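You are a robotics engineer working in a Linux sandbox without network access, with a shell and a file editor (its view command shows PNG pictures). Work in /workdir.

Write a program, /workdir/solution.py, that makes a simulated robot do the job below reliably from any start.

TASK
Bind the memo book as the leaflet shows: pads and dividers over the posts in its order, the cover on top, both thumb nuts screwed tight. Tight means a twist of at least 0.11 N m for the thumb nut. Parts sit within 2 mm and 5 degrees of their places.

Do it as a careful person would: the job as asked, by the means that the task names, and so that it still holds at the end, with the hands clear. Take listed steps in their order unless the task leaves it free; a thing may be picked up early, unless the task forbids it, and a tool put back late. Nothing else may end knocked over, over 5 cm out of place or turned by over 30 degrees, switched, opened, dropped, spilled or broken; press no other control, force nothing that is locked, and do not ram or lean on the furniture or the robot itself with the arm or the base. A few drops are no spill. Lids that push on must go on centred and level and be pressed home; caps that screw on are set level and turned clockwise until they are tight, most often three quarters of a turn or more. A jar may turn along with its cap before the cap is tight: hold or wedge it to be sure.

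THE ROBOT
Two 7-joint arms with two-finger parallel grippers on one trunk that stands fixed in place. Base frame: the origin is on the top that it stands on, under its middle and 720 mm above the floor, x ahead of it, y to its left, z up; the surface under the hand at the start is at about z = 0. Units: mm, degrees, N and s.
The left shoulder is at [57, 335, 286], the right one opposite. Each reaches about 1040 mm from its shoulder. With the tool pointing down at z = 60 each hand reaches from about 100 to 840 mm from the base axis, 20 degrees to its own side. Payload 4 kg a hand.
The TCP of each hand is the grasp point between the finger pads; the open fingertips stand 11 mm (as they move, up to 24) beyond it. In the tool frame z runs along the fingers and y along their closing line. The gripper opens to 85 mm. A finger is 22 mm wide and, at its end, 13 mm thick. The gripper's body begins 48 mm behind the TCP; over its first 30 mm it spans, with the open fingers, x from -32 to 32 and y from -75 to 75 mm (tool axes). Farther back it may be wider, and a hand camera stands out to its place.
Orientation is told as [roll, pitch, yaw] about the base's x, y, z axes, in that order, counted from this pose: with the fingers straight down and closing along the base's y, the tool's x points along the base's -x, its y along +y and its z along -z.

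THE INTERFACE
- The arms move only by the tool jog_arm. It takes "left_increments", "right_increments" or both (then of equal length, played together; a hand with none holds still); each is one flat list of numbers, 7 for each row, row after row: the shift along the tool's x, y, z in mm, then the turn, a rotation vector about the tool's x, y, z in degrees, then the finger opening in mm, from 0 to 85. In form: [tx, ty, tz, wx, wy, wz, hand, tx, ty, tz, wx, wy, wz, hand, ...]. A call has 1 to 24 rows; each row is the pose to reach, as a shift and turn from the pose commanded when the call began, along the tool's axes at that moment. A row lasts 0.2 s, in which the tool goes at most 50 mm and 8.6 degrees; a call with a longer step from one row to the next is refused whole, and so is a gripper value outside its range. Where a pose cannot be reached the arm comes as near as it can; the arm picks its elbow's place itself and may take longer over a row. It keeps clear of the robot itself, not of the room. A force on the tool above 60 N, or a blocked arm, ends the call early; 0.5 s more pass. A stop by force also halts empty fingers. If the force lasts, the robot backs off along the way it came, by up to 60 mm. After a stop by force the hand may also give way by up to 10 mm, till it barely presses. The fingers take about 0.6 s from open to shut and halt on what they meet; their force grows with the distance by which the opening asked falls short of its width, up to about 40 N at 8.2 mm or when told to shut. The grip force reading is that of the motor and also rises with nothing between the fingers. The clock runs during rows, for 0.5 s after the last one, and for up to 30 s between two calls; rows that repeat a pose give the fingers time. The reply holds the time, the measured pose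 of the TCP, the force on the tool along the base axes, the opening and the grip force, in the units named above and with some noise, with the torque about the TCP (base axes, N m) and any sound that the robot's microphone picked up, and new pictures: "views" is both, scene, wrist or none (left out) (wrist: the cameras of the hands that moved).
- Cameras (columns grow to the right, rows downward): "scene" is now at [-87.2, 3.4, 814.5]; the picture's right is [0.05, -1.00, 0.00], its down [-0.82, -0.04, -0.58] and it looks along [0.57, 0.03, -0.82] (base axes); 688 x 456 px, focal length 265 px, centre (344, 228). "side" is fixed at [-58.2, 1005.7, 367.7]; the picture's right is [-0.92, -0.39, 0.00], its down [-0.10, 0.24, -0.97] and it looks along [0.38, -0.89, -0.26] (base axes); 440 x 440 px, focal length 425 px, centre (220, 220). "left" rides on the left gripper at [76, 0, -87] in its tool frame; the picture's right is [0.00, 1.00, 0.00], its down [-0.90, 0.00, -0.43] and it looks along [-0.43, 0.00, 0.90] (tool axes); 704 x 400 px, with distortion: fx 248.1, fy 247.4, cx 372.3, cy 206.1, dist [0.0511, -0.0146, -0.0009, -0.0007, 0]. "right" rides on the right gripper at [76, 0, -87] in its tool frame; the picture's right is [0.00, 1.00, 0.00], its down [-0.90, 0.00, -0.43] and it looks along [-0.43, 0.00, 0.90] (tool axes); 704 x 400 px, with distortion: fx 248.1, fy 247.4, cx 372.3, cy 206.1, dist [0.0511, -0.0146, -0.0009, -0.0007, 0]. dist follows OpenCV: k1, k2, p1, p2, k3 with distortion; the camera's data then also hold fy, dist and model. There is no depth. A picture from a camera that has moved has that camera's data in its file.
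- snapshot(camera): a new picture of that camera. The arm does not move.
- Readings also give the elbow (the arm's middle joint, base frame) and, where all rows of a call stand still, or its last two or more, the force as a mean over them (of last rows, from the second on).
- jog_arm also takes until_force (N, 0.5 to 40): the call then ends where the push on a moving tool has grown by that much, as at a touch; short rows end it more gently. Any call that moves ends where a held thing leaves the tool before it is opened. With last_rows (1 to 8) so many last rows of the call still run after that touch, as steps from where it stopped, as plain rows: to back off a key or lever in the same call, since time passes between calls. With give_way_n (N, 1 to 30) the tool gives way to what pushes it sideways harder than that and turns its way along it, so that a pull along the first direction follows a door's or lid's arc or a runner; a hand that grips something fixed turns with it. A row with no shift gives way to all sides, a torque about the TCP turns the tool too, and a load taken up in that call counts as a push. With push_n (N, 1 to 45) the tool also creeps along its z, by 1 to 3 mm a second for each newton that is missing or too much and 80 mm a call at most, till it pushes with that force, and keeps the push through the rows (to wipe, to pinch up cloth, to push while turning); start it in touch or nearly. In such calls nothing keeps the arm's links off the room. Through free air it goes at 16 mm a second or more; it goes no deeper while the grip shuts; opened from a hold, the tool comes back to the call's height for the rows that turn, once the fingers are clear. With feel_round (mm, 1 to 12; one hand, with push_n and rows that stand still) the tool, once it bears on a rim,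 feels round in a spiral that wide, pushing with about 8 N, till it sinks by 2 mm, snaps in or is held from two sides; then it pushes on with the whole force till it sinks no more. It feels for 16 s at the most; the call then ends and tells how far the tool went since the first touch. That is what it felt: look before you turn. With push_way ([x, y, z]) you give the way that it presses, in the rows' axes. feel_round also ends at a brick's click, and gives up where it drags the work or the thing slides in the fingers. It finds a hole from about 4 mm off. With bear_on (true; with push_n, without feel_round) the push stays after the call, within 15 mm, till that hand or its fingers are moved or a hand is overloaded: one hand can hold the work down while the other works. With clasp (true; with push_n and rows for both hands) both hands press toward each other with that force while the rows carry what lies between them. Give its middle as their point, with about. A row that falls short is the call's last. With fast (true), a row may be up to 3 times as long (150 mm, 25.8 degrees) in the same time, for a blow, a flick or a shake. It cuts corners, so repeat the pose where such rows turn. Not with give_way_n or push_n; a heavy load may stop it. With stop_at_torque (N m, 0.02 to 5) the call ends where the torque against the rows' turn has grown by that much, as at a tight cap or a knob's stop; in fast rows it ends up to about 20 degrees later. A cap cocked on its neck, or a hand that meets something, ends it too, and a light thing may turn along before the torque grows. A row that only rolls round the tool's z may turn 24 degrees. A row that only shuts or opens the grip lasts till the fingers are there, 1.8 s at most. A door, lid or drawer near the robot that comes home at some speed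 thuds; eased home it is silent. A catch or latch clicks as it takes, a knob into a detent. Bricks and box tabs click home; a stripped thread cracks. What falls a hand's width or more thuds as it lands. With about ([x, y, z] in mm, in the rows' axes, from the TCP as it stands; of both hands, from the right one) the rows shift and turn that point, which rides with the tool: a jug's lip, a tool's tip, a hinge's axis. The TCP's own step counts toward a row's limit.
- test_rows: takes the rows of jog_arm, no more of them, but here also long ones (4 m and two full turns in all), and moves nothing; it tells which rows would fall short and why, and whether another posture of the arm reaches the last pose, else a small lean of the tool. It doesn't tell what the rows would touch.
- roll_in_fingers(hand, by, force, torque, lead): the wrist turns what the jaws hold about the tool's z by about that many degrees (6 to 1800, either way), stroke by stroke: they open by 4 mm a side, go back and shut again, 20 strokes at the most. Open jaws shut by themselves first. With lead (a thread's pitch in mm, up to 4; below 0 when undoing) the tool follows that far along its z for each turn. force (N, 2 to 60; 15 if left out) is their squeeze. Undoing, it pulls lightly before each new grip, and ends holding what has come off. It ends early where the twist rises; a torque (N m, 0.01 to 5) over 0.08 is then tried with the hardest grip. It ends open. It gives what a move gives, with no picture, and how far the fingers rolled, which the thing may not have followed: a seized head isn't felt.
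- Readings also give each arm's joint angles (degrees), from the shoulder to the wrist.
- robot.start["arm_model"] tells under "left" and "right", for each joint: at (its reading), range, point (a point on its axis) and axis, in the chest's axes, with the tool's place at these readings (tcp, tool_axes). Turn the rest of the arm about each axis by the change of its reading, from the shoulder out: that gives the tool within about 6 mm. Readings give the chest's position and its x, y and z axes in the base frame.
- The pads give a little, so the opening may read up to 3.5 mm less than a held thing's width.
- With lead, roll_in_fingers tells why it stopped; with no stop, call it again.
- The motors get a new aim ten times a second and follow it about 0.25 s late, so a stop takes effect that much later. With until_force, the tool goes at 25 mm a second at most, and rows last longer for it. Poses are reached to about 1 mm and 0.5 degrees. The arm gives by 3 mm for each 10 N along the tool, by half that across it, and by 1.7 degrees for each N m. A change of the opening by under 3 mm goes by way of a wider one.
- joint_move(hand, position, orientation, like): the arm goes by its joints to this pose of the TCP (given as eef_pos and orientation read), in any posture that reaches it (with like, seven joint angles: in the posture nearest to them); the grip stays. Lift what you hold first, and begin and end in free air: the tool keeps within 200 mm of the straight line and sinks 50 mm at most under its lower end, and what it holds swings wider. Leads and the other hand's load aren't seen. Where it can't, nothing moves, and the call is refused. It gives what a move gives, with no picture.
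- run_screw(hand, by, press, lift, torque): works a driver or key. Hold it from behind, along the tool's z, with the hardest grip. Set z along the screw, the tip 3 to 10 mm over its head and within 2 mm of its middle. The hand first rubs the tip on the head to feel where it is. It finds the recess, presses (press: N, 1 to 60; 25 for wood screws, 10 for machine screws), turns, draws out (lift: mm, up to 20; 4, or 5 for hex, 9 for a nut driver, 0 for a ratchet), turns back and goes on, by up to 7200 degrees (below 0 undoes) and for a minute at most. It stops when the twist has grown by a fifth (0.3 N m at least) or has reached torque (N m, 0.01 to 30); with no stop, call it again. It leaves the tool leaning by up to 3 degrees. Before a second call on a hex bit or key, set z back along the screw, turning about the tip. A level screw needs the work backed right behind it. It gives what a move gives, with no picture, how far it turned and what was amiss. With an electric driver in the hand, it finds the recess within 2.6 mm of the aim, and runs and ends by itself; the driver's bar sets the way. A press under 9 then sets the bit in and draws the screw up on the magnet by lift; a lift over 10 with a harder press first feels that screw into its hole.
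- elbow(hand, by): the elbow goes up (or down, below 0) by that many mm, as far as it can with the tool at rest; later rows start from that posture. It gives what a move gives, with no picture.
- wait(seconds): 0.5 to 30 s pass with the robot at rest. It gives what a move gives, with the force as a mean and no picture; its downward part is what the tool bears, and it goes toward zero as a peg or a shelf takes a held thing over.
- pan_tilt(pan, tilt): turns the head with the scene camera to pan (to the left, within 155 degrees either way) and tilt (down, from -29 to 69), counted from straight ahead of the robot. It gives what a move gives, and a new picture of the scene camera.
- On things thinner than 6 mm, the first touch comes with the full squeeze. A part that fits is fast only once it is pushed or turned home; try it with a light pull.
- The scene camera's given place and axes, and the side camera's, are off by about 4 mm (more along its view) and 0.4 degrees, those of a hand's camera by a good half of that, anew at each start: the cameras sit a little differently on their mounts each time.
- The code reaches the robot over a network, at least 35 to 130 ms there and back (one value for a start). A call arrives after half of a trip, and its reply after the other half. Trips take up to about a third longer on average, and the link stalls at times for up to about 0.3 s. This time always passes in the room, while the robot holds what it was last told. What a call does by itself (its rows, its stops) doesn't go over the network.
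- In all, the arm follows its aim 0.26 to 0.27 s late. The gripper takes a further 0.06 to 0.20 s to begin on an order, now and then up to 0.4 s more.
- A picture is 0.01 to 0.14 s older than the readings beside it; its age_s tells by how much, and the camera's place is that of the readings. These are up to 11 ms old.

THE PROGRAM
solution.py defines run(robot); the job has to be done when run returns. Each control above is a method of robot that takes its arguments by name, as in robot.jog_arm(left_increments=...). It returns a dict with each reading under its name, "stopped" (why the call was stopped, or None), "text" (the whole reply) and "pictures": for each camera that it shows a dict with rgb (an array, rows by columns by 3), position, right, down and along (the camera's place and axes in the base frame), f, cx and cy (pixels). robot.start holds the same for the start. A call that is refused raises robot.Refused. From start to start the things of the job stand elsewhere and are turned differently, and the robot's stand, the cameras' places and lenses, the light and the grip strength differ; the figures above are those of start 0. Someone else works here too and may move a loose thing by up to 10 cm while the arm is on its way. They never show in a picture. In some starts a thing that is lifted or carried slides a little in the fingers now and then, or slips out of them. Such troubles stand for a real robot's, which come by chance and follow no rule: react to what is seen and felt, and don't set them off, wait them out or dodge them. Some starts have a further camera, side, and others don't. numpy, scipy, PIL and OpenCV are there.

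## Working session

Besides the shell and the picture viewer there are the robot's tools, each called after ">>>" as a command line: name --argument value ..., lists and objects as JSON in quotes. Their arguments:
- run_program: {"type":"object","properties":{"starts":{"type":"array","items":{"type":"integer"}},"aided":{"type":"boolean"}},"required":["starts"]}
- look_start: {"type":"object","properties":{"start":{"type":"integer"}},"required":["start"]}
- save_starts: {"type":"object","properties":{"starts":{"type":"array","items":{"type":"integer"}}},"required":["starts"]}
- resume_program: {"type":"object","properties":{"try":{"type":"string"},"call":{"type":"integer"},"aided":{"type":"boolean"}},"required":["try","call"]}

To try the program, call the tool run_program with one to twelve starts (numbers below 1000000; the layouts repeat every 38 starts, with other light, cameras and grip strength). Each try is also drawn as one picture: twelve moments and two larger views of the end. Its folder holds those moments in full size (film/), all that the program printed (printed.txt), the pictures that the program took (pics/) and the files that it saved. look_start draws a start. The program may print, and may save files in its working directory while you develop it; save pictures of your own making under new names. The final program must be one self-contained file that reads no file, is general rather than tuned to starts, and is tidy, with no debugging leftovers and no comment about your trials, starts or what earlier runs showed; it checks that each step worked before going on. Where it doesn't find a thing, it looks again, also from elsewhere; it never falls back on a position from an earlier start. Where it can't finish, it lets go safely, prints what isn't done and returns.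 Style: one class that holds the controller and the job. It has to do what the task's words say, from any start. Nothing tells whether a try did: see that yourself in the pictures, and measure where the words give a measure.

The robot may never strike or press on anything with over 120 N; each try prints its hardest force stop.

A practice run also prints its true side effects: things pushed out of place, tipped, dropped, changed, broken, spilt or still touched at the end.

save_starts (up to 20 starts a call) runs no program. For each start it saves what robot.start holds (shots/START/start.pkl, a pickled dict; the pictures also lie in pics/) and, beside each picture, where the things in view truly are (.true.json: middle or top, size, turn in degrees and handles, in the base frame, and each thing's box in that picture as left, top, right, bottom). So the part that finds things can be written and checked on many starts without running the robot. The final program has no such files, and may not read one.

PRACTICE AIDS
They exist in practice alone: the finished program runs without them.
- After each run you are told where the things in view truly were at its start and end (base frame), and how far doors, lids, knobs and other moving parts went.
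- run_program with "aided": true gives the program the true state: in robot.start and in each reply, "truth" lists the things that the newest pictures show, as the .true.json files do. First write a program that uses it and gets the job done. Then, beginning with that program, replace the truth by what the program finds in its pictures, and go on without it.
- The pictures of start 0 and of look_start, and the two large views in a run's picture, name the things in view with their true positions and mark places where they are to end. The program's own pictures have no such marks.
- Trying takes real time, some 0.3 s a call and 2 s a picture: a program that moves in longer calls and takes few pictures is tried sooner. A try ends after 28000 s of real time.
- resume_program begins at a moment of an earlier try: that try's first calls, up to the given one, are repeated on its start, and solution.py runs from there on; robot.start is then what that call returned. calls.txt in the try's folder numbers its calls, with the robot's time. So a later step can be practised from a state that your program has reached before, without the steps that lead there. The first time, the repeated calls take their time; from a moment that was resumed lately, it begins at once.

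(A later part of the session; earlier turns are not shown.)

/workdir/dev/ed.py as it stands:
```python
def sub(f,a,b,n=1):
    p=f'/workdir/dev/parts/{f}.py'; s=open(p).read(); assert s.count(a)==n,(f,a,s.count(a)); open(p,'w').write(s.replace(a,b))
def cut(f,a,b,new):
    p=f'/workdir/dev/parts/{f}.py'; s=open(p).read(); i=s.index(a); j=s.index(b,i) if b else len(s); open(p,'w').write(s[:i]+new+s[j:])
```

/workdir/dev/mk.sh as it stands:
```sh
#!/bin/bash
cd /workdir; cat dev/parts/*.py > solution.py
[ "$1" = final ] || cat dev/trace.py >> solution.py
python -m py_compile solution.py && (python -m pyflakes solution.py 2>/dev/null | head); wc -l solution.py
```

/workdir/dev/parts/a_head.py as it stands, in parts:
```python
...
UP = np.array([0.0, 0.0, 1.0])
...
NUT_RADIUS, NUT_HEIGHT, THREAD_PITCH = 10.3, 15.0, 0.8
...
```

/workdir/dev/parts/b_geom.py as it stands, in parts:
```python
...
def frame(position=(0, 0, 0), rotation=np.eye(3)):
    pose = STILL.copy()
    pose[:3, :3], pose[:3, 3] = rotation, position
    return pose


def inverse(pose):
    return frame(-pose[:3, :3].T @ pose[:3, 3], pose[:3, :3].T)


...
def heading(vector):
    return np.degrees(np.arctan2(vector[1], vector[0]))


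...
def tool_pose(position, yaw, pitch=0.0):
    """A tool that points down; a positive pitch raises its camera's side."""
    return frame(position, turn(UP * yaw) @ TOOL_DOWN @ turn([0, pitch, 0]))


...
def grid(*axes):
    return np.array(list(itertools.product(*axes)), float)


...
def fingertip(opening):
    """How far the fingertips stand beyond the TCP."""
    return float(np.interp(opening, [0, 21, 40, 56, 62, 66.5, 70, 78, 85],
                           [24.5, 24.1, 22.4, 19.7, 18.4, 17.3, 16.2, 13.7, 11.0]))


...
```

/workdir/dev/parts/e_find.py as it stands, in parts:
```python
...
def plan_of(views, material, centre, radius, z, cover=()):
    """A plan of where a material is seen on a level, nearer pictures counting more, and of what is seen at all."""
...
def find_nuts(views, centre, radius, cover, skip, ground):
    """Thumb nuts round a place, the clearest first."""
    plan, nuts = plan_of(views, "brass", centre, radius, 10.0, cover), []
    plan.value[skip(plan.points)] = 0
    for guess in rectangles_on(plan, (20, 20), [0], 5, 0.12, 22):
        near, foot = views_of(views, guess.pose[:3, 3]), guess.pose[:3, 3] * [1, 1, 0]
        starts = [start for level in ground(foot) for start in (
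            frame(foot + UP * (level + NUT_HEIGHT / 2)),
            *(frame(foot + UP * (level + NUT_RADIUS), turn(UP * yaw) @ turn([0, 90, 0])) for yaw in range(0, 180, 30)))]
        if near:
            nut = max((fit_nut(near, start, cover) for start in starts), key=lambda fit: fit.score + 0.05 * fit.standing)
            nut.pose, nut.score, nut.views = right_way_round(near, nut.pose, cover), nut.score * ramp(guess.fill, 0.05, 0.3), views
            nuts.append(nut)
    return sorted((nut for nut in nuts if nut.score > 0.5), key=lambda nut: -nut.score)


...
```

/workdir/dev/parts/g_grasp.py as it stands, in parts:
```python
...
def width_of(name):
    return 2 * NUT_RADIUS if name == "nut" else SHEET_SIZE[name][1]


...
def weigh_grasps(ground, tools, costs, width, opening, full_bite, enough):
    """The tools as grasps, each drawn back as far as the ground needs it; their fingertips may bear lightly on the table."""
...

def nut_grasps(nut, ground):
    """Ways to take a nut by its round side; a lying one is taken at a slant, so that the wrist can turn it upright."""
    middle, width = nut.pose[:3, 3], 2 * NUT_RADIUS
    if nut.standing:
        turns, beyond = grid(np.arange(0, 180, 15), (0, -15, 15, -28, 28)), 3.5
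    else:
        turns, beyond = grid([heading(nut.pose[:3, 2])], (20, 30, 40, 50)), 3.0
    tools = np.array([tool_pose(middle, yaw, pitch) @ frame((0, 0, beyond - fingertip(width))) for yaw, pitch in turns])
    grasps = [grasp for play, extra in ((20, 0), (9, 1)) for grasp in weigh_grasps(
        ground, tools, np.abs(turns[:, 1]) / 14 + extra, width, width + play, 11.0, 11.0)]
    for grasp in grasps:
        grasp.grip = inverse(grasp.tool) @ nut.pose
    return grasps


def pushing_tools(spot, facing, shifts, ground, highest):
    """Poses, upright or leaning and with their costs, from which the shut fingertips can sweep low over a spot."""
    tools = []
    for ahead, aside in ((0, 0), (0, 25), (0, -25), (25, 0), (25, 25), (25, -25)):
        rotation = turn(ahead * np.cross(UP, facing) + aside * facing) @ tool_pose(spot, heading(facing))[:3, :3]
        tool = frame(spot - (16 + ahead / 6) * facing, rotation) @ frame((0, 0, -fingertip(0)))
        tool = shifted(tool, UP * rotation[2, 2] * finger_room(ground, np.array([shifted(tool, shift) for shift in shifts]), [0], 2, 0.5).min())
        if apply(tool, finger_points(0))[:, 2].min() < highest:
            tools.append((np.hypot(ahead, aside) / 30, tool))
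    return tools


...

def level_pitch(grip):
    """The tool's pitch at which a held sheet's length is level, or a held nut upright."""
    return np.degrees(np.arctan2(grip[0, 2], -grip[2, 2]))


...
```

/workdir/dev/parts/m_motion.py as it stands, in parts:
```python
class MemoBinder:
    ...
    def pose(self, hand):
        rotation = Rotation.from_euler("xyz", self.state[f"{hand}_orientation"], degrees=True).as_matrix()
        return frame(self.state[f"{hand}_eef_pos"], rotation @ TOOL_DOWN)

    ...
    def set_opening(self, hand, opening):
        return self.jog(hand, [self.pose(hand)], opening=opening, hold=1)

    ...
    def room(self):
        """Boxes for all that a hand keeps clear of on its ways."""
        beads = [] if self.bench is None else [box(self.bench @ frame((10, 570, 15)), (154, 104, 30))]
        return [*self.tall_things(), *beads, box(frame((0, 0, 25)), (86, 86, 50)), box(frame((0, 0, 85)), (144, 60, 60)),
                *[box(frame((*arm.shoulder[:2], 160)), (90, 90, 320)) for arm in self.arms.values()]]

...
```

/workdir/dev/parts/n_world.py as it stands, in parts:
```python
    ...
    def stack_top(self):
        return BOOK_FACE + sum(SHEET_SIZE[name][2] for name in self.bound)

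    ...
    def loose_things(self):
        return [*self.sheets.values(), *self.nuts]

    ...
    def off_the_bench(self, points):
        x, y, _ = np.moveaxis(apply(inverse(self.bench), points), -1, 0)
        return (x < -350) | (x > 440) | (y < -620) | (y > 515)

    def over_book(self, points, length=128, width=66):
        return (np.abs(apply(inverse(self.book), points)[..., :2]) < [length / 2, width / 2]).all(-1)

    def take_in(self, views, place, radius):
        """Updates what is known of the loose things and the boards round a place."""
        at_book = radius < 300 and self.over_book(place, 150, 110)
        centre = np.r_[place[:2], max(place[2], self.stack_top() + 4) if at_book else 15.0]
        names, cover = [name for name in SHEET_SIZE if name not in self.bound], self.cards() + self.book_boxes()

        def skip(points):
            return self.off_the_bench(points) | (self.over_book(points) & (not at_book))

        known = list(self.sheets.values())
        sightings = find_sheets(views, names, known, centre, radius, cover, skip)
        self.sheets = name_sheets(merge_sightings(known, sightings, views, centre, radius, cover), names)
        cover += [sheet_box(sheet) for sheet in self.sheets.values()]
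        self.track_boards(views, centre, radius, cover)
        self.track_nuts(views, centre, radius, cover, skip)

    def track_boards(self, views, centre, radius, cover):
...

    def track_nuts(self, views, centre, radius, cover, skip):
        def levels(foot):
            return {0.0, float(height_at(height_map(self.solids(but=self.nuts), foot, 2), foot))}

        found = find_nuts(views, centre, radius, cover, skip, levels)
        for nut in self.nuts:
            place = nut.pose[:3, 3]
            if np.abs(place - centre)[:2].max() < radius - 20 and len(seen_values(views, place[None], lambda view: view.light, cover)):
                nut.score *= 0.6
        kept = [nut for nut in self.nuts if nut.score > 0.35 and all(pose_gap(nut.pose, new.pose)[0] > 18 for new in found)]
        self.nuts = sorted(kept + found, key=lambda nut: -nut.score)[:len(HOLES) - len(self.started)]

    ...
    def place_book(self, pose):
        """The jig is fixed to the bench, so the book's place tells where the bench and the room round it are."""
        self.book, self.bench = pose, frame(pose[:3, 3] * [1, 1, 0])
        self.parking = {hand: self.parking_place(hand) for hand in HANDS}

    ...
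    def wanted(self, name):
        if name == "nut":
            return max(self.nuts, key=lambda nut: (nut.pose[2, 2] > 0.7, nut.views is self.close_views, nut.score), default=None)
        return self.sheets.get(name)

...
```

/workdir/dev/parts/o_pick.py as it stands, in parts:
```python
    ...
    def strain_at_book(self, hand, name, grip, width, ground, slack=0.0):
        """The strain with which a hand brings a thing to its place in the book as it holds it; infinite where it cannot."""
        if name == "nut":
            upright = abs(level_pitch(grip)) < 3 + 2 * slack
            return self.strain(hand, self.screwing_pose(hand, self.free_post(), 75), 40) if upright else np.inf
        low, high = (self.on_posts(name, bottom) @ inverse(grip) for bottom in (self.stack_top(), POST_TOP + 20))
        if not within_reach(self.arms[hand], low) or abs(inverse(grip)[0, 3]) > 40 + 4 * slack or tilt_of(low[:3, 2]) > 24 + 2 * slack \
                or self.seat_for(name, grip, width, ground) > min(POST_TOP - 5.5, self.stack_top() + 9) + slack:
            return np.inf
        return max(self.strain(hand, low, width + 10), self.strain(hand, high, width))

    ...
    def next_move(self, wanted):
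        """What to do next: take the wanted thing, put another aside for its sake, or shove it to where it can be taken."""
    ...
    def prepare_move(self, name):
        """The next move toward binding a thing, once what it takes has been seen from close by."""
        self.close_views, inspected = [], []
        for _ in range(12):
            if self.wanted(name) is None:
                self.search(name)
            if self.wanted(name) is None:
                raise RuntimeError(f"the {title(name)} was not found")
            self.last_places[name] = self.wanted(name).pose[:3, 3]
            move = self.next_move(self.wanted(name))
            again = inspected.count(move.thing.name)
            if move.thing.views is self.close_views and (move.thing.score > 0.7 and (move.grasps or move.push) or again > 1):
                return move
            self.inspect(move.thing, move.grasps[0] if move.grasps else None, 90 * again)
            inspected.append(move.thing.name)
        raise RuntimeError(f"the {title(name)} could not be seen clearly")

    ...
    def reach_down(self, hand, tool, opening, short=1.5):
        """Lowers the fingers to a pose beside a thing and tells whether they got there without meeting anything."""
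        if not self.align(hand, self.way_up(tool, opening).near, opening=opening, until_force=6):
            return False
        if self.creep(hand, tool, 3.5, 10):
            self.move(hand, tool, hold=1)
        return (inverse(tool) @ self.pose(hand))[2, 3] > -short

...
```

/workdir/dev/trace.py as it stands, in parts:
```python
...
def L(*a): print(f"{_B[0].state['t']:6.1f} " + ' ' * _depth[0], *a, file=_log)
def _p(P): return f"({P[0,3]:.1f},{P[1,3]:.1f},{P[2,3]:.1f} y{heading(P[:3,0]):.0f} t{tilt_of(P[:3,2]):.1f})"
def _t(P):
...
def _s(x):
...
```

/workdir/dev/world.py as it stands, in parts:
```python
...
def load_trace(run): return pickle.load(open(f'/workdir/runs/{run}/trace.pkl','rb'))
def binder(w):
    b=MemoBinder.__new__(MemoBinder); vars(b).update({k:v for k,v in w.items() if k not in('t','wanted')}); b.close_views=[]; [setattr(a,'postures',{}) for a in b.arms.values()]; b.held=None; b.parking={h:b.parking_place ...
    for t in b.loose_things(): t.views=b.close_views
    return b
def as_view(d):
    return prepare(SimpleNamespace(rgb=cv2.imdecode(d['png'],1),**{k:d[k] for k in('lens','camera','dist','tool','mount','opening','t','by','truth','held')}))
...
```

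```bash
cd /workdir; export OMP_NUM_THREADS=1 OPENBLAS_NUM_THREADS=1; cat > /tmp/e.py <<'E'
exec(open('/workdir/dev/ed.py').read())
cut('g_grasp','def nut_grasps(nut, ground):','def pushing_tools(','''def nut_grasps(nut, ground):
    """Ways to take a nut by its round side; a lying one is taken at a slant, so that the wrist can turn it upright.

    One that has rolled against something can only be taken by its ends, and laid down where there is more room.
    """
    middle, axis, grasps = nut.pose[:3, 3], heading(nut.pose[:3, 2]), []
    if nut.standing:
        kinds = [(grid(np.arange(0, 180, 15), (0, -15, 15, -28, 28), [0]), 2 * NUT_RADIUS, 0)]
    else:
        kinds = [(grid([axis], (-15, 0, 10, 20, 30, 40, 50), [0]), 2 * NUT_RADIUS, 0),
                 (grid([axis + 90], (0, -15, 15), (0, -4, 4, -7, 7)), NUT_HEIGHT, 6)]
    for (ways, width, dearer), (play, extra) in itertools.product(kinds, ((20, 0), (9, 1))):
        tools = np.array([tool_pose(middle, yaw, pitch) @ frame((x, 0, 3.5 - fingertip(width))) for yaw, pitch, x in ways])
        grasps += weigh_grasps(ground, tools, np.abs(ways[:, 1:]) @ [1 / 14, 1 / 10] + dearer + extra, width, width + play, 11.0, 11.0)
    for grasp in grasps:
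        grasp.grip = inverse(grasp.tool) @ nut.pose
    return grasps


''')
sub('g_grasp','''def level_pitch(grip):
    """The tool's pitch at which a held sheet's length is level, or a held nut upright."""
    return np.degrees(np.arctan2(grip[0, 2], -grip[2, 2]))
''','''def by_its_ends(grip):
    return abs(grip[1, 2]) > 0.95


def level_pitch(grip):
    """The tool's pitch at which a held sheet's length is level, or a held nut upright."""
    return 0.0 if by_its_ends(grip) else np.degrees(np.arctan2(grip[0, 2], -grip[2, 2]))
''')
sub('o_pick','''upright = abs(level_pitch(grip)) < 3 + 2 * slack
''','''upright = abs(level_pitch(grip)) < 3 + 2 * slack and not by_its_ends(grip)
''')
sub('o_pick','''        if self.reach_down(hand, grasp.tool, grasp.opening) and self.set_opening(hand, grasp.width - 9) \\
                and -4 < self.width(hand) - width_of(thing.name) < 5:
''','''        narrowest, widest = sorted((grasp.width, width_of(thing.name)))
        if self.reach_down(hand, grasp.tool, grasp.opening) and self.set_opening(hand, grasp.width - 9) \\
                and narrowest - 4 < self.width(hand) < widest + 5:
''')
sub('o_pick','''        self.close_views, inspected = [], []
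''','''        self.close_views, inspected = [], []
        for thing in self.loose_things():
            thing.views = None
''')
sub('e_find','''    """Thumb nuts round a place, the clearest first."""
    plan, nuts = plan_of(views, "brass", centre, radius, 10.0, cover), []
''','''    """Thumb nuts round a place, at about its height; ground tells the heights at which one may rest."""
    plan, nuts = plan_of(views, "brass", centre, radius, centre[2] + 10, cover), []
''')
sub('e_find','''    return sorted((nut for nut in nuts if nut.score > 0.5), key=lambda nut: -nut.score)
''','''    return [nut for nut in nuts if nut.score > 0.5]
''')
sub('n_world','''        self.track_nuts(views, centre, radius, cover, skip)
''','''        self.track_nuts(views, centre, radius, cover)
''')
sub('n_world','''    def track_nuts(self, views, centre, radius, cover, skip):
''','''    def track_nuts(self, views, centre, radius, cover):
''')
sub('n_world','''        found = find_nuts(views, centre, radius, cover, skip, levels)
''','''        top = self.book[:3, 3] * [1, 1, 0] + UP * self.stack_top()
        found = find_nuts(views, centre * [1, 1, 0], radius, cover, lambda points: self.off_the_bench(points) | self.over_book(points), levels)
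        if self.bound and np.abs(top - centre)[:2].max() < radius:
            found += find_nuts(views, top, 80, cover, lambda points: ~self.over_book(points, 140, 78), lambda foot: [top[2]])
''')
E
python /tmp/e.py; sed -i 's/def _p(P): return f"({P\[0,3\]:.1f},{P\[1,3\]:.1f},{P\[2,3\]:.1f} y{heading(P\[:3,0\]):.0f}/def _p(P): return f"({P[0,3]:.1f},{P[1,3]:.1f},{P[2,3]:.1f} y{heading(P[:3,0 if abs(P[2,0]) < .95 else 2]):.0f}/' dev/trace.py; grep -n "def _p" dev/trace.py
python dev/t23.py 024_start84:1612 024_start84:1617 022_start52:2117 024_start36:976 024_start36:1454 022_start46:537 022_start58:1190
cat > dev/t32.py <<'E'
exec(open('/workdir/dev/world.py').read())
for arg in sys.argv[1:]:
    run,t=arg.split(':'); views,worlds=load_trace(run); t=float(t)
    w=max((w for w in worlds if w['t']<t),key=lambda w:w['t'])
    b=binder(w); b.place_book(b.book); ds=[d for d in views if d['t']<=t+.1][-2:]; b.bound=ds[-1]['bound']; b.nuts=[]; b.sheets={n:s for n,s in b.sheets.items() if n not in b.bound}
    vs=[as_view(d) for d in ds]
    b.take_in(vs,b.book[:3,3]+[20,20,0],220); print(arg,b.started,[_s(n) for n in b.nuts],[t['centre'] for t in ds[-1]['truth'] or [] if t['name']=='thumb nut'])
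    if b.nuts: b.close_views=vs; print('   ',_s(b.next_move(b.wanted('nut'))))
E
python dev/t32.py 024_start29:1502.2 024_start29:1507.9 024_start72:1680.7 024_start72:1686.5
```

```text
8:def _p(P): return f"({P[0,3]:.1f},{P[1,3]:.1f},{P[2,3]:.1f} y{heading(P[:3,0 if abs(P[2,0]) < .95 else 2]):.0f} t{tilt_of(P[:3,2]):.1f})"
024_start84 1612 1.7s nut(480.1,-13.2,9.9 y90 t90.0) s0.77 book=True ['l10.2', 'l10.6', 'r10.8', 'r10.8'] grasp[l<473.1,-13.2,30.7 y-0 t0> c10.2 u-21 p0 r90 o35 b11.0]]
    ['grasp[l<473.1,-13.2,30.7 y-0 t0> c10.2 u-21 p0 r90 o35 b11.0]', 'grasp[l<473.1,-13.2,30.7 y180 t0> c10.6 u-21 p0 r-90 o35 b11.0]']
024_start84 1617 1.7s nut(480.4,-13.3,10.1 y-90 t90.0) s0.79 book=True ['l10.2', 'l10.6', 'r10.8', 'r10.8'] grasp[l<473.4,-13.3,30.8 y0 t0> c10.2 u-21 p0 r-90 o35 b11.0]]
    ['grasp[l<473.4,-13.3,30.8 y0 t0> c10.2 u-21 p0 r-90 o35 b11.0]', 'grasp[l<473.4,-13.3,30.8 y-180 t0> c10.6 u-21 p0 r90 o35 b11.0]']
022_start52 2117 0.6s nut(341.5,-373.3,10.7 y-64 t90.0) s0.94 book=True ['r12.2', 'r12.8'] grasp[r<352.4,-368.0,28.9 y-154 t15> c12.2 u-18 p0 r90 o35 b11.0]]
    ['grasp[r<352.4,-368.0,28.9 y-154 t15> c12.2 u-18 p0 r90 o35 b11.0]', 'grasp[r<352.4,-368.0,28.9 y26 t15> c12.8 u-18 p0 r-90 o35 b11.0]']
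024_start36 976 3.3s blue(330.0,-278.1,3.7 y21 t0.4) s0.94 book=True ['r0.5', 'l1.3', 'l1.5', 'r10.9'] grasp[r<348.6,-270.8,21.2 y-159 t0> c0.5 u20 p0 r0 o69 b4.7]]
    ['grasp[r<348.6,-270.8,21.2 y-159 t0> c0.5 u20 p0 r0 o69 b4.7]', 'grasp[l<330.0,-278.1,21.2 y-159 t0> c1.3 u0 p0 r0 o69 b4.7]']
024_start36 1454 1.6s nut(185.4,-139.8,10.6 y-75 t90.0) s0.77 book=True ['l8.3', 'l9.6', 'r11.3', 'r11.4'] grasp[l<187.2,-146.6,30.0 y105 t20> c8.3 u-19 p70 r-0 o41 b11.0]]
    ['grasp[l<187.2,-146.6,30.0 y105 t20> c8.3 u-19 p70 r-0 o41 b11.0]', 'grasp[l<185.4,-139.8,31.3 y15 t0> c9.6 u-21 p0 r-90 o35 b11.0]']
022_start46 537 1.2s green(122.4,111.4,10.6 y-99 t52.6) s0.46 book=True [] ]
    []
022_start58 1190 1.3s nut(190.8,-240.1,10.4 y105 t90.0) s0.69 book=True ['r7.0', 'l9.6', 'r10.9', 'l11.0'] grasp[r<187.3,-227.3,26.2 y-75 t40> c7.0 u-16 p50 r-0 o41 b11.0]]
    ['grasp[r<187.3,-227.3,26.2 y-75 t40> c7.0 u-16 p50 r-0 o41 b11.0]', 'grasp[l<187.3,-227.3,26.2 y105 t40> c9.6 u-16 p-50 r0 o41 b11.0]']
024_start29:1502.2 [0] ['nut(274.6,160.7,55.9 y-0 t0.0) s0.81'] [[308.0, 219.0, 60.0], [274.0, 161.0, 56.0]]
    move[nut(274.6,160.7,55.9 y-0 t0.0) s0.81 book=True ['r0.0', 'r0.1', 'l0.9', 'l1.0'] grasp[r<274.6,160.7,76.5 y-30 t0> c0.0 u0 p0 r0 o41 b11.0]]
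024_start29:1507.9 [0] ['nut(275.0,161.2,55.9 y0 t0.0) s0.72'] [[308.0, 219.0, 60.0], [274.0, 161.0, 56.0]]
    move[nut(275.0,161.2,55.9 y0 t0.0) s0.72 book=True ['r0.0', 'r0.1', 'l0.9', 'l1.0'] grasp[r<275.0,161.2,76.5 y-30 t0> c0.0 u0 p0 r-0 o41 b11.0]]
024_start72:1680.7 [0] ['nut(311.4,192.5,56.2 y-0 t0.0) s0.70'] [[311.0, 192.0, 56.0], [308.0, 221.0, 60.0]]
    move[nut(311.4,192.5,56.2 y-0 t0.0) s0.70 book=True ['l0.1', 'l0.3', 'r0.5', 'r0.7'] grasp[l<311.4,192.5,76.8 y-75 t0> c0.1 u0 p-0 r-0 o41 b11.0]]
024_start72:1686.5 [0] ['nut(310.9,192.3,56.1 y0 t0.0) s0.77'] [[311.0, 192.0, 56.0], [308.0, 221.0, 60.0]]
    move[nut(310.9,192.3,56.1 y0 t0.0) s0.77 book=True ['l0.1', 'l0.3', 'r0.5', 'r0.7'] grasp[l<310.9,192.3,76.7 y-75 t0> c0.1 u0 p0 r-0 o41 b11.0]]
```

```bash
cd /workdir; cat > /tmp/e.py <<'E'
exec(open('/workdir/dev/ed.py').read())
sub('n_world','''        if self.bound and np.abs(top''','''        if "cover" in self.bound and np.abs(top''')
E
python /tmp/e.py; dev/mk.sh
```

```text
2215 solution.py
```

>>> run_program --starts '[204,220,223,225,227,198,219,224]' --aided true

```text
start 204: the program ran to its end; ended at 1701 s after 568 calls; force stops 0; side effects: none; picture: runs/025_start204/film.png
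truly, at the start (base frame, mm): punched note pad middle [313.0, -137.0, 23.0], turned -31.0 degrees; tab divider middle [245.0, -125.0, 19.0], turned -82.0 degrees; punched note pad middle [230.0, -589.0, 20.0], turned -122.0 degrees; tab divider middle [296.0, -647.0, 19.0], turned -103.0 degrees; punched note pad middle [138.0, -141.0, 22.0], turned -104.0 degrees; tab divider middle [127.0, -608.0, 19.0], turned -103.0 degrees; punched note pad middle [71.0, -662.0, 18.0], turned -46.0 degrees; front cover middle [471.0, -14.0, 5.0], turned 166.0 degrees; thumb nut middle [396.0, -446.0, 8.0], turned -9.0 degrees; thumb nut middle [190.0, -279.0, 8.0], turned 43.0 degrees; page rest middle [255.0, -631.0, 9.0], turned -103.0 degrees; page rest middle [287.0, -112.0, 9.0], turned -82.0 degrees; nut board middle [400.0, -320.0, 8.0], turned -90.0 degrees; back cover middle [290.0, -320.0, 31.0], turned -90.0 degrees; pen end knob middle [300.0, 225.0, 19.0], turned -90.0 degrees; leaflet middle [607.0, -320.0, 118.0], turned -90.0 degrees
truly, at the end (base frame, mm): punched note pad middle [290.0, -320.0, 12.0], turned -90.0 degrees; tab divider middle [290.0, -327.0, 17.0], turned -90.0 degrees; punched note pad middle [290.0, -320.0, 22.0], turned -90.0 degrees; tab divider middle [290.0, -326.0, 27.0], turned -90.0 degrees; punched note pad middle [290.0, -320.0, 32.0], turned -90.0 degrees; tab divider middle [290.0, -326.0, 37.0], turned -90.0 degrees; punched note pad middle [290.0, -320.0, 42.0], turned -90.0 degrees; front cover middle [290.0, -320.0, 47.0], turned -89.0 degrees; thumb nut middle [307.0, -280.0, 56.0], turned 140.0 degrees; thumb nut middle [308.0, -360.0, 56.0], turned 53.0 degrees; round bead middle [350.0, 275.0, 19.0], turned -90.0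 degrees; pen end knob middle [300.0, 225.0, 19.0], turned -90.0 degrees; bead pattern card middle [584.0, 290.0, 128.0], turned -90.0 degrees; bead board middle [300.0, 250.0, 10.0], turned -90.0 degrees; page rest middle [255.0, -631.0, 9.0], turned -103.0 degrees; round bead middle [250.0, 275.0, 19.0], turned -90.0 degrees
The book is bound in the leaflet's order, and both nuts took 0.16 N m.

start 220: the program ran to its end; ended at 1325 s after 469 calls; force stops 0; side effects: none; picture: runs/025_start220/film.png
truly, at the start (base frame, mm): punched note pad middle [368.0, -49.0, 11.0], turned 97.0 degrees; tab divider middle [250.0, 294.0, 19.0], turned -92.0 degrees; punched note pad middle [314.0, -386.0, 21.0], turned 80.0 degrees; tab divider middle [439.0, -366.0, 19.0], turned -104.0 degrees; punched note pad middle [218.0, 290.0, 24.0], turned -117.0 degrees; tab divider middle [270.0, -323.0, 19.0], turned -105.0 degrees; punched note pad middle [190.0, -315.0, 15.0], turned 143.0 degrees; front cover middle [469.0, 325.0, 13.0], turned 63.0 degrees; thumb nut middle [134.0, -30.0, 8.0], turned 87.0 degrees; thumb nut middle [204.0, -168.0, 8.0], turned 147.0 degrees; leaflet middle [607.0, -20.0, 118.0], turned -90.0 degrees; page rest middle [399.0, -349.0, 9.0], turned -104.0 degrees; nut board middle [400.0, -20.0, 8.0], turned -90.0 degrees; back cover middle [290.0, -20.0, 31.0], turned -90.0 degrees
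truly, at the end (base frame, mm): punched note pad middle [290.0, -20.0, 12.0], turned -90.0 degrees; tab divider middle [289.0, -26.0, 17.0], turned -90.0 degrees; punched note pad middle [289.0, -20.0, 22.0], turned -90.0 degrees; tab divider middle [289.0, -27.0, 27.0], turned -90.0 degrees; punched note pad middle [289.0, -20.0, 32.0], turned -90.0 degrees; tab divider middle [289.0, -26.0, 37.0], turned -90.0 degrees; punched note pad middle [289.0, -20.0, 42.0], turned -90.0 degrees; front cover middle [290.0, -20.0, 47.0], turned -90.0 degrees; thumb nut middle [307.0, 20.0, 56.0], turned 68.0 degrees; thumb nut middle [308.0, -60.0, 56.0], turned 152.0 degrees; page rest middle [399.0, -349.0, 9.0], turned -104.0 degrees; page rest middle [294.0, 299.0, 9.0], turned -92.0 degrees; beehive bead middle [250.0, 525.0, 22.0], turned -90.0 degrees; bead board middle [300.0, 550.0, 10.0], turned -90.0 degrees; bead pattern card middle [583.0, 590.0, 128.0], turned -90.0 degrees
The book is bound in the leaflet's order, and both nuts took 0.16 N m.

start 223: the program ran to its end; ended at 1527 s after 568 calls; force stops 0; side effects: none; picture: runs/025_start223/film.png
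truly, at the start (base frame, mm): punched note pad middle [439.0, 230.0, 19.0], turned -168.0 degrees; tab divider middle [323.0, 188.0, 19.0], turned -89.0 degrees; punched note pad middle [222.0, -383.0, 17.0], turned -93.0 degrees; tab divider middle [421.0, -462.0, 19.0], turned -84.0 degrees; punched note pad middle [182.0, 272.0, 7.0], turned 41.0 degrees; tab divider middle [248.0, -481.0, 19.0], turned -84.0 degrees; punched note pad middle [548.0, -481.0, 18.0], turned 153.0 degrees; front cover middle [544.0, 230.0, 12.0], turned 76.0 degrees; thumb nut middle [144.0, -68.0, 8.0], turned -10.0 degrees; thumb nut middle [210.0, -177.0, 8.0], turned -143.0 degrees; leaflet middle [564.0, -150.0, 118.0], turned -92.0 degrees; page rest middle [366.0, 195.0, 9.0], turned -89.0 degrees; nut board middle [400.0, -120.0, 8.0], turned -90.0 degrees; back cover middle [290.0, -120.0, 31.0], turned -90.0 degrees; page rest middle [377.0, -461.0, 9.0], turned -84.0 degrees
truly, at the end (base frame, mm): punched note pad middle [290.0, -120.0, 12.0], turned -89.0 degrees; tab divider middle [290.0, -126.0, 17.0], turned -89.0 degrees; punched note pad middle [289.0, -120.0, 22.0], turned -89.0 degrees; tab divider middle [290.0, -126.0, 27.0], turned -89.0 degrees; punched note pad middle [289.0, -119.0, 32.0], turned -89.0 degrees; tab divider middle [290.0, -126.0, 37.0], turned -89.0 degrees; punched note pad middle [289.0, -119.0, 42.0], turned -89.0 degrees; front cover middle [289.0, -119.0, 47.0], turned -89.0 degrees; thumb nut middle [308.0, -80.0, 56.0], turned -5.0 degrees; thumb nut middle [308.0, -160.0, 56.0], turned -35.0 degrees; page rest middle [377.0, -461.0, 9.0], turned -84.0 degrees; page rest middle [367.0, 194.0, 9.0], turned -89.0 degrees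; pen end knob middle [300.0, 425.0, 19.0], turned -90.0 degrees; beehive bead middle [250.0, 425.0, 22.0], turned -90.0 degrees; round bead middle [350.0, 475.0, 19.0], turned -90.0 degrees; bead board middle [300.0, 450.0, 10.0], turned -90.0 degrees
The book is bound in the leaflet's order, and both nuts took 0.16 N m.

start 225: the program ran to its end; ended at 1431 s after 553 calls; force stops 0; side effects: none; picture: runs/025_start225/film.png
truly, at the start (base frame, mm): punched note pad middle [331.0, 224.0, 16.0], turned -165.0 degrees; tab divider middle [293.0, 301.0, 19.0], turned -75.0 degrees; punched note pad middle [219.0, -335.0, 24.0], turned -43.0 degrees; tab divider middle [403.0, -330.0, 19.0], turned -93.0 degrees; punched note pad middle [302.0, 319.0, 24.0], turned 167.0 degrees; tab divider middle [229.0, -321.0, 19.0], turned -93.0 degrees; punched note pad middle [535.0, -380.0, 18.0], turned -174.0 degrees; front cover middle [465.0, 398.0, 19.0], turned -8.0 degrees; thumb nut middle [324.0, 123.0, 8.0], turned -99.0 degrees; thumb nut middle [320.0, -166.0, 8.0], turned -32.0 degrees; leaflet middle [564.0, -15.0, 118.0], turned -91.0 degrees; nut board middle [400.0, -20.0, 8.0], turned -90.0 degrees; page rest middle [360.0, -321.0, 9.0], turned -93.0 degrees; back cover middle [290.0, -20.0, 31.0], turned -90.0 degrees; page rest middle [334.0, 318.0, 9.0], turned -75.0 degrees
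truly, at the end (base frame, mm): punched note pad middle [290.0, -19.0, 12.0], turned -89.0 degrees; tab divider middle [290.0, -27.0, 17.0], turned -89.0 degrees; punched note pad middle [290.0, -20.0, 22.0], turned -89.0 degrees; tab divider middle [290.0, -26.0, 27.0], turned -90.0 degrees; punched note pad middle [290.0, -19.0, 32.0], turned -89.0 degrees; tab divider middle [290.0, -26.0, 37.0], turned -89.0 degrees; punched note pad middle [290.0, -19.0, 42.0], turned -89.0 degrees; front cover middle [290.0, -19.0, 47.0], turned -89.0 degrees; thumb nut middle [308.0, -59.0, 56.0], turned 143.0 degrees; thumb nut middle [308.0, 21.0, 56.0], turned -13.0 degrees; page rest middle [334.0, 318.0, 9.0], turned -75.0 degrees; page rest middle [360.0, -321.0, 9.0], turned -93.0 degrees; beehive bead middle [250.0, 525.0, 22.0], turned -90.0 degrees; bead board middle [300.0, 550.0, 10.0], turned -90.0 degrees; bead pattern card middle [583.0, 590.0, 128.0], turned -90.0 degrees
The book is bound in the leaflet's order, and both nuts took 0.16 N m.

start 227: the program ran to its end; ended at 1736 s after 674 calls; force stops 0; side effects: none; picture: runs/025_start227/film.png
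truly, at the start (base frame, mm): punched note pad middle [251.0, 494.0, 24.0], turned 177.0 degrees; tab divider middle [229.0, 509.0, 19.0], turned -103.0 degrees; punched note pad middle [448.0, -165.0, 20.0], turned 92.0 degrees; tab divider middle [347.0, -159.0, 19.0], turned -78.0 degrees; punched note pad middle [184.0, 253.0, 4.0], turned -173.0 degrees; tab divider middle [177.0, -196.0, 19.0], turned -78.0 degrees; punched note pad middle [148.0, -155.0, 24.0], turned 118.0 degrees; front cover middle [108.0, 514.0, 15.0], turned 149.0 degrees; thumb nut middle [317.0, 374.0, 8.0], turned -100.0 degrees; thumb nut middle [450.0, 275.0, 8.0], turned 50.0 degrees; leaflet middle [607.0, 180.0, 118.0], turned -90.0 degrees; nut board middle [400.0, 180.0, 8.0], turned -90.0 degrees; bead pattern card middle [583.0, 790.0, 128.0], turned -90.0 degrees; page rest middle [273.0, 505.0, 9.0], turned -103.0 degrees; pen end knob middle [300.0, 725.0, 19.0], turned -90.0 degrees; round bead middle [350.0, 775.0, 19.0], turned -90.0 degrees
truly, at the end (base frame, mm): punched note pad middle [289.0, 181.0, 12.0], turned -90.0 degrees; tab divider middle [290.0, 174.0, 17.0], turned -90.0 degrees; punched note pad middle [290.0, 180.0, 22.0], turned -90.0 degrees; tab divider middle [290.0, 174.0, 27.0], turned -90.0 degrees; punched note pad middle [290.0, 180.0, 32.0], turned -90.0 degrees; tab divider middle [290.0, 173.0, 37.0], turned -90.0 degrees; punched note pad middle [290.0, 180.0, 42.0], turned -90.0 degrees; front cover middle [290.0, 180.0, 47.0], turned -90.0 degrees; thumb nut middle [308.0, 220.0, 56.0], turned 113.0 degrees; thumb nut middle [308.0, 140.0, 56.0], turned 128.0 degrees; page rest middle [273.0, 505.0, 9.0], turned -103.0 degrees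; beehive bead middle [250.0, 725.0, 22.0], turned -90.0 degrees; pen end knob middle [300.0, 725.0, 19.0], turned -90.0 degrees; page rest middle [303.0, -162.0, 9.0], turned -78.0 degrees; bead board middle [300.0, 750.0, 10.0], turned -90.0 degrees; round bead middle [250.0, 775.0, 19.0], turned -90.0 degrees
The book is bound in the leaflet's order, and both nuts took 0.16 N m.

start 198: the program ran to its end; ended at 1368 s after 475 calls; force stops 0; side effects: none; picture: runs/025_start198/film.png
truly, at the start (base frame, mm): punched note pad middle [417.0, 235.0, 7.0], turned -1.0 degrees; tab divider middle [254.0, 158.0, 19.0], turned -99.0 degrees; punched note pad middle [288.0, -413.0, 19.0], turned -105.0 degrees; tab divider middle [379.0, -447.0, 19.0], turned -89.0 degrees; punched note pad middle [113.0, 124.0, 17.0], turned -114.0 degrees; tab divider middle [205.0, -450.0, 19.0], turned -89.0 degrees; punched note pad middle [473.0, -507.0, 19.0], turned 60.0 degrees; front cover middle [492.0, 175.0, 12.0], turned -138.0 degrees; thumb nut middle [338.0, 39.0, 8.0], turned -169.0 degrees; thumb nut middle [237.0, -242.0, 8.0], turned -143.0 degrees; nut board middle [400.0, -120.0, 8.0], turned -90.0 degrees; back cover middle [290.0, -120.0, 31.0], turned -90.0 degrees; page rest middle [298.0, 157.0, 9.0], turned -99.0 degrees; leaflet middle [607.0, -120.0, 118.0], turned -90.0 degrees; page rest middle [335.0, -441.0, 9.0], turned -89.0 degrees
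truly, at the end (base frame, mm): punched note pad middle [289.0, -120.0, 12.0], turned -89.0 degrees; tab divider middle [290.0, -126.0, 17.0], turned -89.0 degrees; punched note pad middle [290.0, -120.0, 22.0], turned -89.0 degrees; tab divider middle [289.0, -126.0, 27.0], turned -89.0 degrees; punched note pad middle [290.0, -120.0, 32.0], turned -89.0 degrees; tab divider middle [290.0, -126.0, 37.0], turned -89.0 degrees; punched note pad middle [289.0, -120.0, 42.0], turned -89.0 degrees; front cover middle [289.0, -120.0, 47.0], turned -89.0 degrees; thumb nut middle [308.0, -160.0, 56.0], turned -61.0 degrees; thumb nut middle [308.0, -80.0, 56.0], turned 61.0 degrees; page rest middle [335.0, -441.0, 9.0], turned -89.0 degrees; pen end knob middle [300.0, 425.0, 19.0], turned -90.0 degrees; beehive bead middle [250.0, 425.0, 22.0], turned -90.0 degrees; round bead middle [350.0, 475.0, 19.0], turned -90.0 degrees; page rest middle [298.0, 157.0, 9.0], turned -99.0 degrees; bead board middle [300.0, 450.0, 10.0], turned -90.0 degrees
The book is bound in the leaflet's order, and both nuts took 0.16 N m.

start 219: the program ran to its end; ended at 1385 s after 496 calls; force stops 0; side effects: none; picture: runs/025_start219/film.png
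truly, at the start (base frame, mm): punched note pad middle [207.0, 325.0, 4.0], turned 71.0 degrees; tab divider middle [231.0, 549.0, 19.0], turned -110.0 degrees; punched note pad middle [161.0, -52.0, 15.0], turned -116.0 degrees; tab divider middle [364.0, -167.0, 19.0], turned -101.0 degrees; punched note pad middle [274.0, 590.0, 24.0], turned -149.0 degrees; tab divider middle [193.0, -133.0, 19.0], turned -102.0 degrees; punched note pad middle [376.0, -231.0, 24.0], turned 149.0 degrees; front cover middle [453.0, 503.0, 13.0], turned -178.0 degrees; thumb nut middle [332.0, 313.0, 8.0], turned -161.0 degrees; thumb nut middle [202.0, 200.0, 8.0], turned -44.0 degrees; bead pattern card middle [584.0, 790.0, 128.0], turned -90.0 degrees; pen end knob middle [300.0, 725.0, 19.0], turned -90.0 degrees; round bead middle [350.0, 775.0, 19.0], turned -90.0 degrees; page rest middle [274.0, 540.0, 9.0], turned -110.0 degrees; bead board middle [300.0, 750.0, 10.0], turned -90.0 degrees; spacer bead middle [300.0, 775.0, 16.0], turned -90.0 degrees
truly, at the end (base frame, mm): punched note pad middle [290.0, 179.0, 12.0], turned -89.0 degrees; tab divider middle [290.0, 174.0, 17.0], turned -89.0 degrees; punched note pad middle [290.0, 180.0, 22.0], turned -89.0 degrees; tab divider middle [290.0, 173.0, 27.0], turned -89.0 degrees; punched note pad middle [290.0, 180.0, 32.0], turned -89.0 degrees; tab divider middle [290.0, 173.0, 37.0], turned -89.0 degrees; punched note pad middle [290.0, 179.0, 42.0], turned -88.0 degrees; front cover middle [290.0, 179.0, 47.0], turned -89.0 degrees; thumb nut middle [308.0, 220.0, 56.0], turned 40.0 degrees; thumb nut middle [308.0, 140.0, 56.0], turned 42.0 degrees; page rest middle [274.0, 540.0, 9.0], turned -110.0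 degrees; beehive bead middle [250.0, 725.0, 22.0], turned -90.0 degrees; pen end knob middle [300.0, 725.0, 19.0], turned -90.0 degrees; page rest middle [323.0, -152.0, 9.0], turned -101.0 degrees; bead board middle [300.0, 750.0, 10.0], turned -90.0 degrees; round bead middle [250.0, 775.0, 19.0], turned -90.0 degrees
truly, parts that move: window handle turns from 0 (shut) to 90 (open) degrees: 0 at the start, 0 to 0 on the way, 0 at the end
The book is bound in the leaflet's order, and both nuts took 0.16 N m.

start 224: the program ran to its end; ended at 1338 s after 518 calls; force stops 0; side effects: none; picture: runs/025_start224/film.png
truly, at the start (base frame, mm): punched note pad middle [339.0, 618.0, 17.0], turned 112.0 degrees; tab divider middle [276.0, 539.0, 19.0], turned -105.0 degrees; punched note pad middle [95.0, 97.0, 19.0], turned 98.0 degrees; tab divider middle [291.0, -17.0, 19.0], turned -99.0 degrees; punched note pad middle [327.0, 457.0, 18.0], turned 101.0 degrees; tab divider middle [119.0, 11.0, 19.0], turned -99.0 degrees; punched note pad middle [344.0, -64.0, 23.0], turned -173.0 degrees; front cover middle [526.0, 502.0, 5.0], turned 9.0 degrees; thumb nut middle [316.0, 349.0, 8.0], turned -171.0 degrees; thumb nut middle [363.0, 293.0, 8.0], turned -137.0 degrees; nut board middle [400.0, 180.0, 8.0], turned -90.0 degrees; page rest middle [320.0, 534.0, 9.0], turned -105.0 degrees; back cover middle [290.0, 180.0, 31.0], turned -90.0 degrees; page rest middle [249.0, -3.0, 9.0], turned -99.0 degrees; leaflet middle [595.0, 176.0, 118.0], turned -91.0 degrees; pen end knob middle [300.0, 725.0, 19.0], turned -90.0 degrees
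truly, at the end (base frame, mm): punched note pad middle [289.0, 180.0, 12.0], turned -89.0 degrees; tab divider middle [289.0, 173.0, 17.0], turned -90.0 degrees; punched note pad middle [290.0, 180.0, 22.0], turned -90.0 degrees; tab divider middle [289.0, 174.0, 27.0], turned -89.0 degrees; punched note pad middle [290.0, 180.0, 32.0], turned -89.0 degrees; tab divider middle [289.0, 173.0, 37.0], turned -89.0 degrees; punched note pad middle [289.0, 180.0, 42.0], turned -90.0 degrees; front cover middle [289.0, 180.0, 47.0], turned -89.0 degrees; thumb nut middle [307.0, 221.0, 56.0], turned -135.0 degrees; thumb nut middle [308.0, 141.0, 56.0], turned -57.0 degrees; page rest middle [320.0, 534.0, 9.0], turned -105.0 degrees; beehive bead middle [250.0, 725.0, 22.0], turned -90.0 degrees; bead board middle [300.0, 750.0, 10.0], turned -90.0 degrees; page rest middle [249.0, -3.0, 9.0], turned -99.0 degrees; bead pattern card middle [583.0, 790.0, 128.0], turned -90.0 degrees; pen display block middle [280.0, 940.0, 24.0], turned -90.0 degrees
The book is bound in the leaflet's order, and both nuts took 0.16 N m.
```

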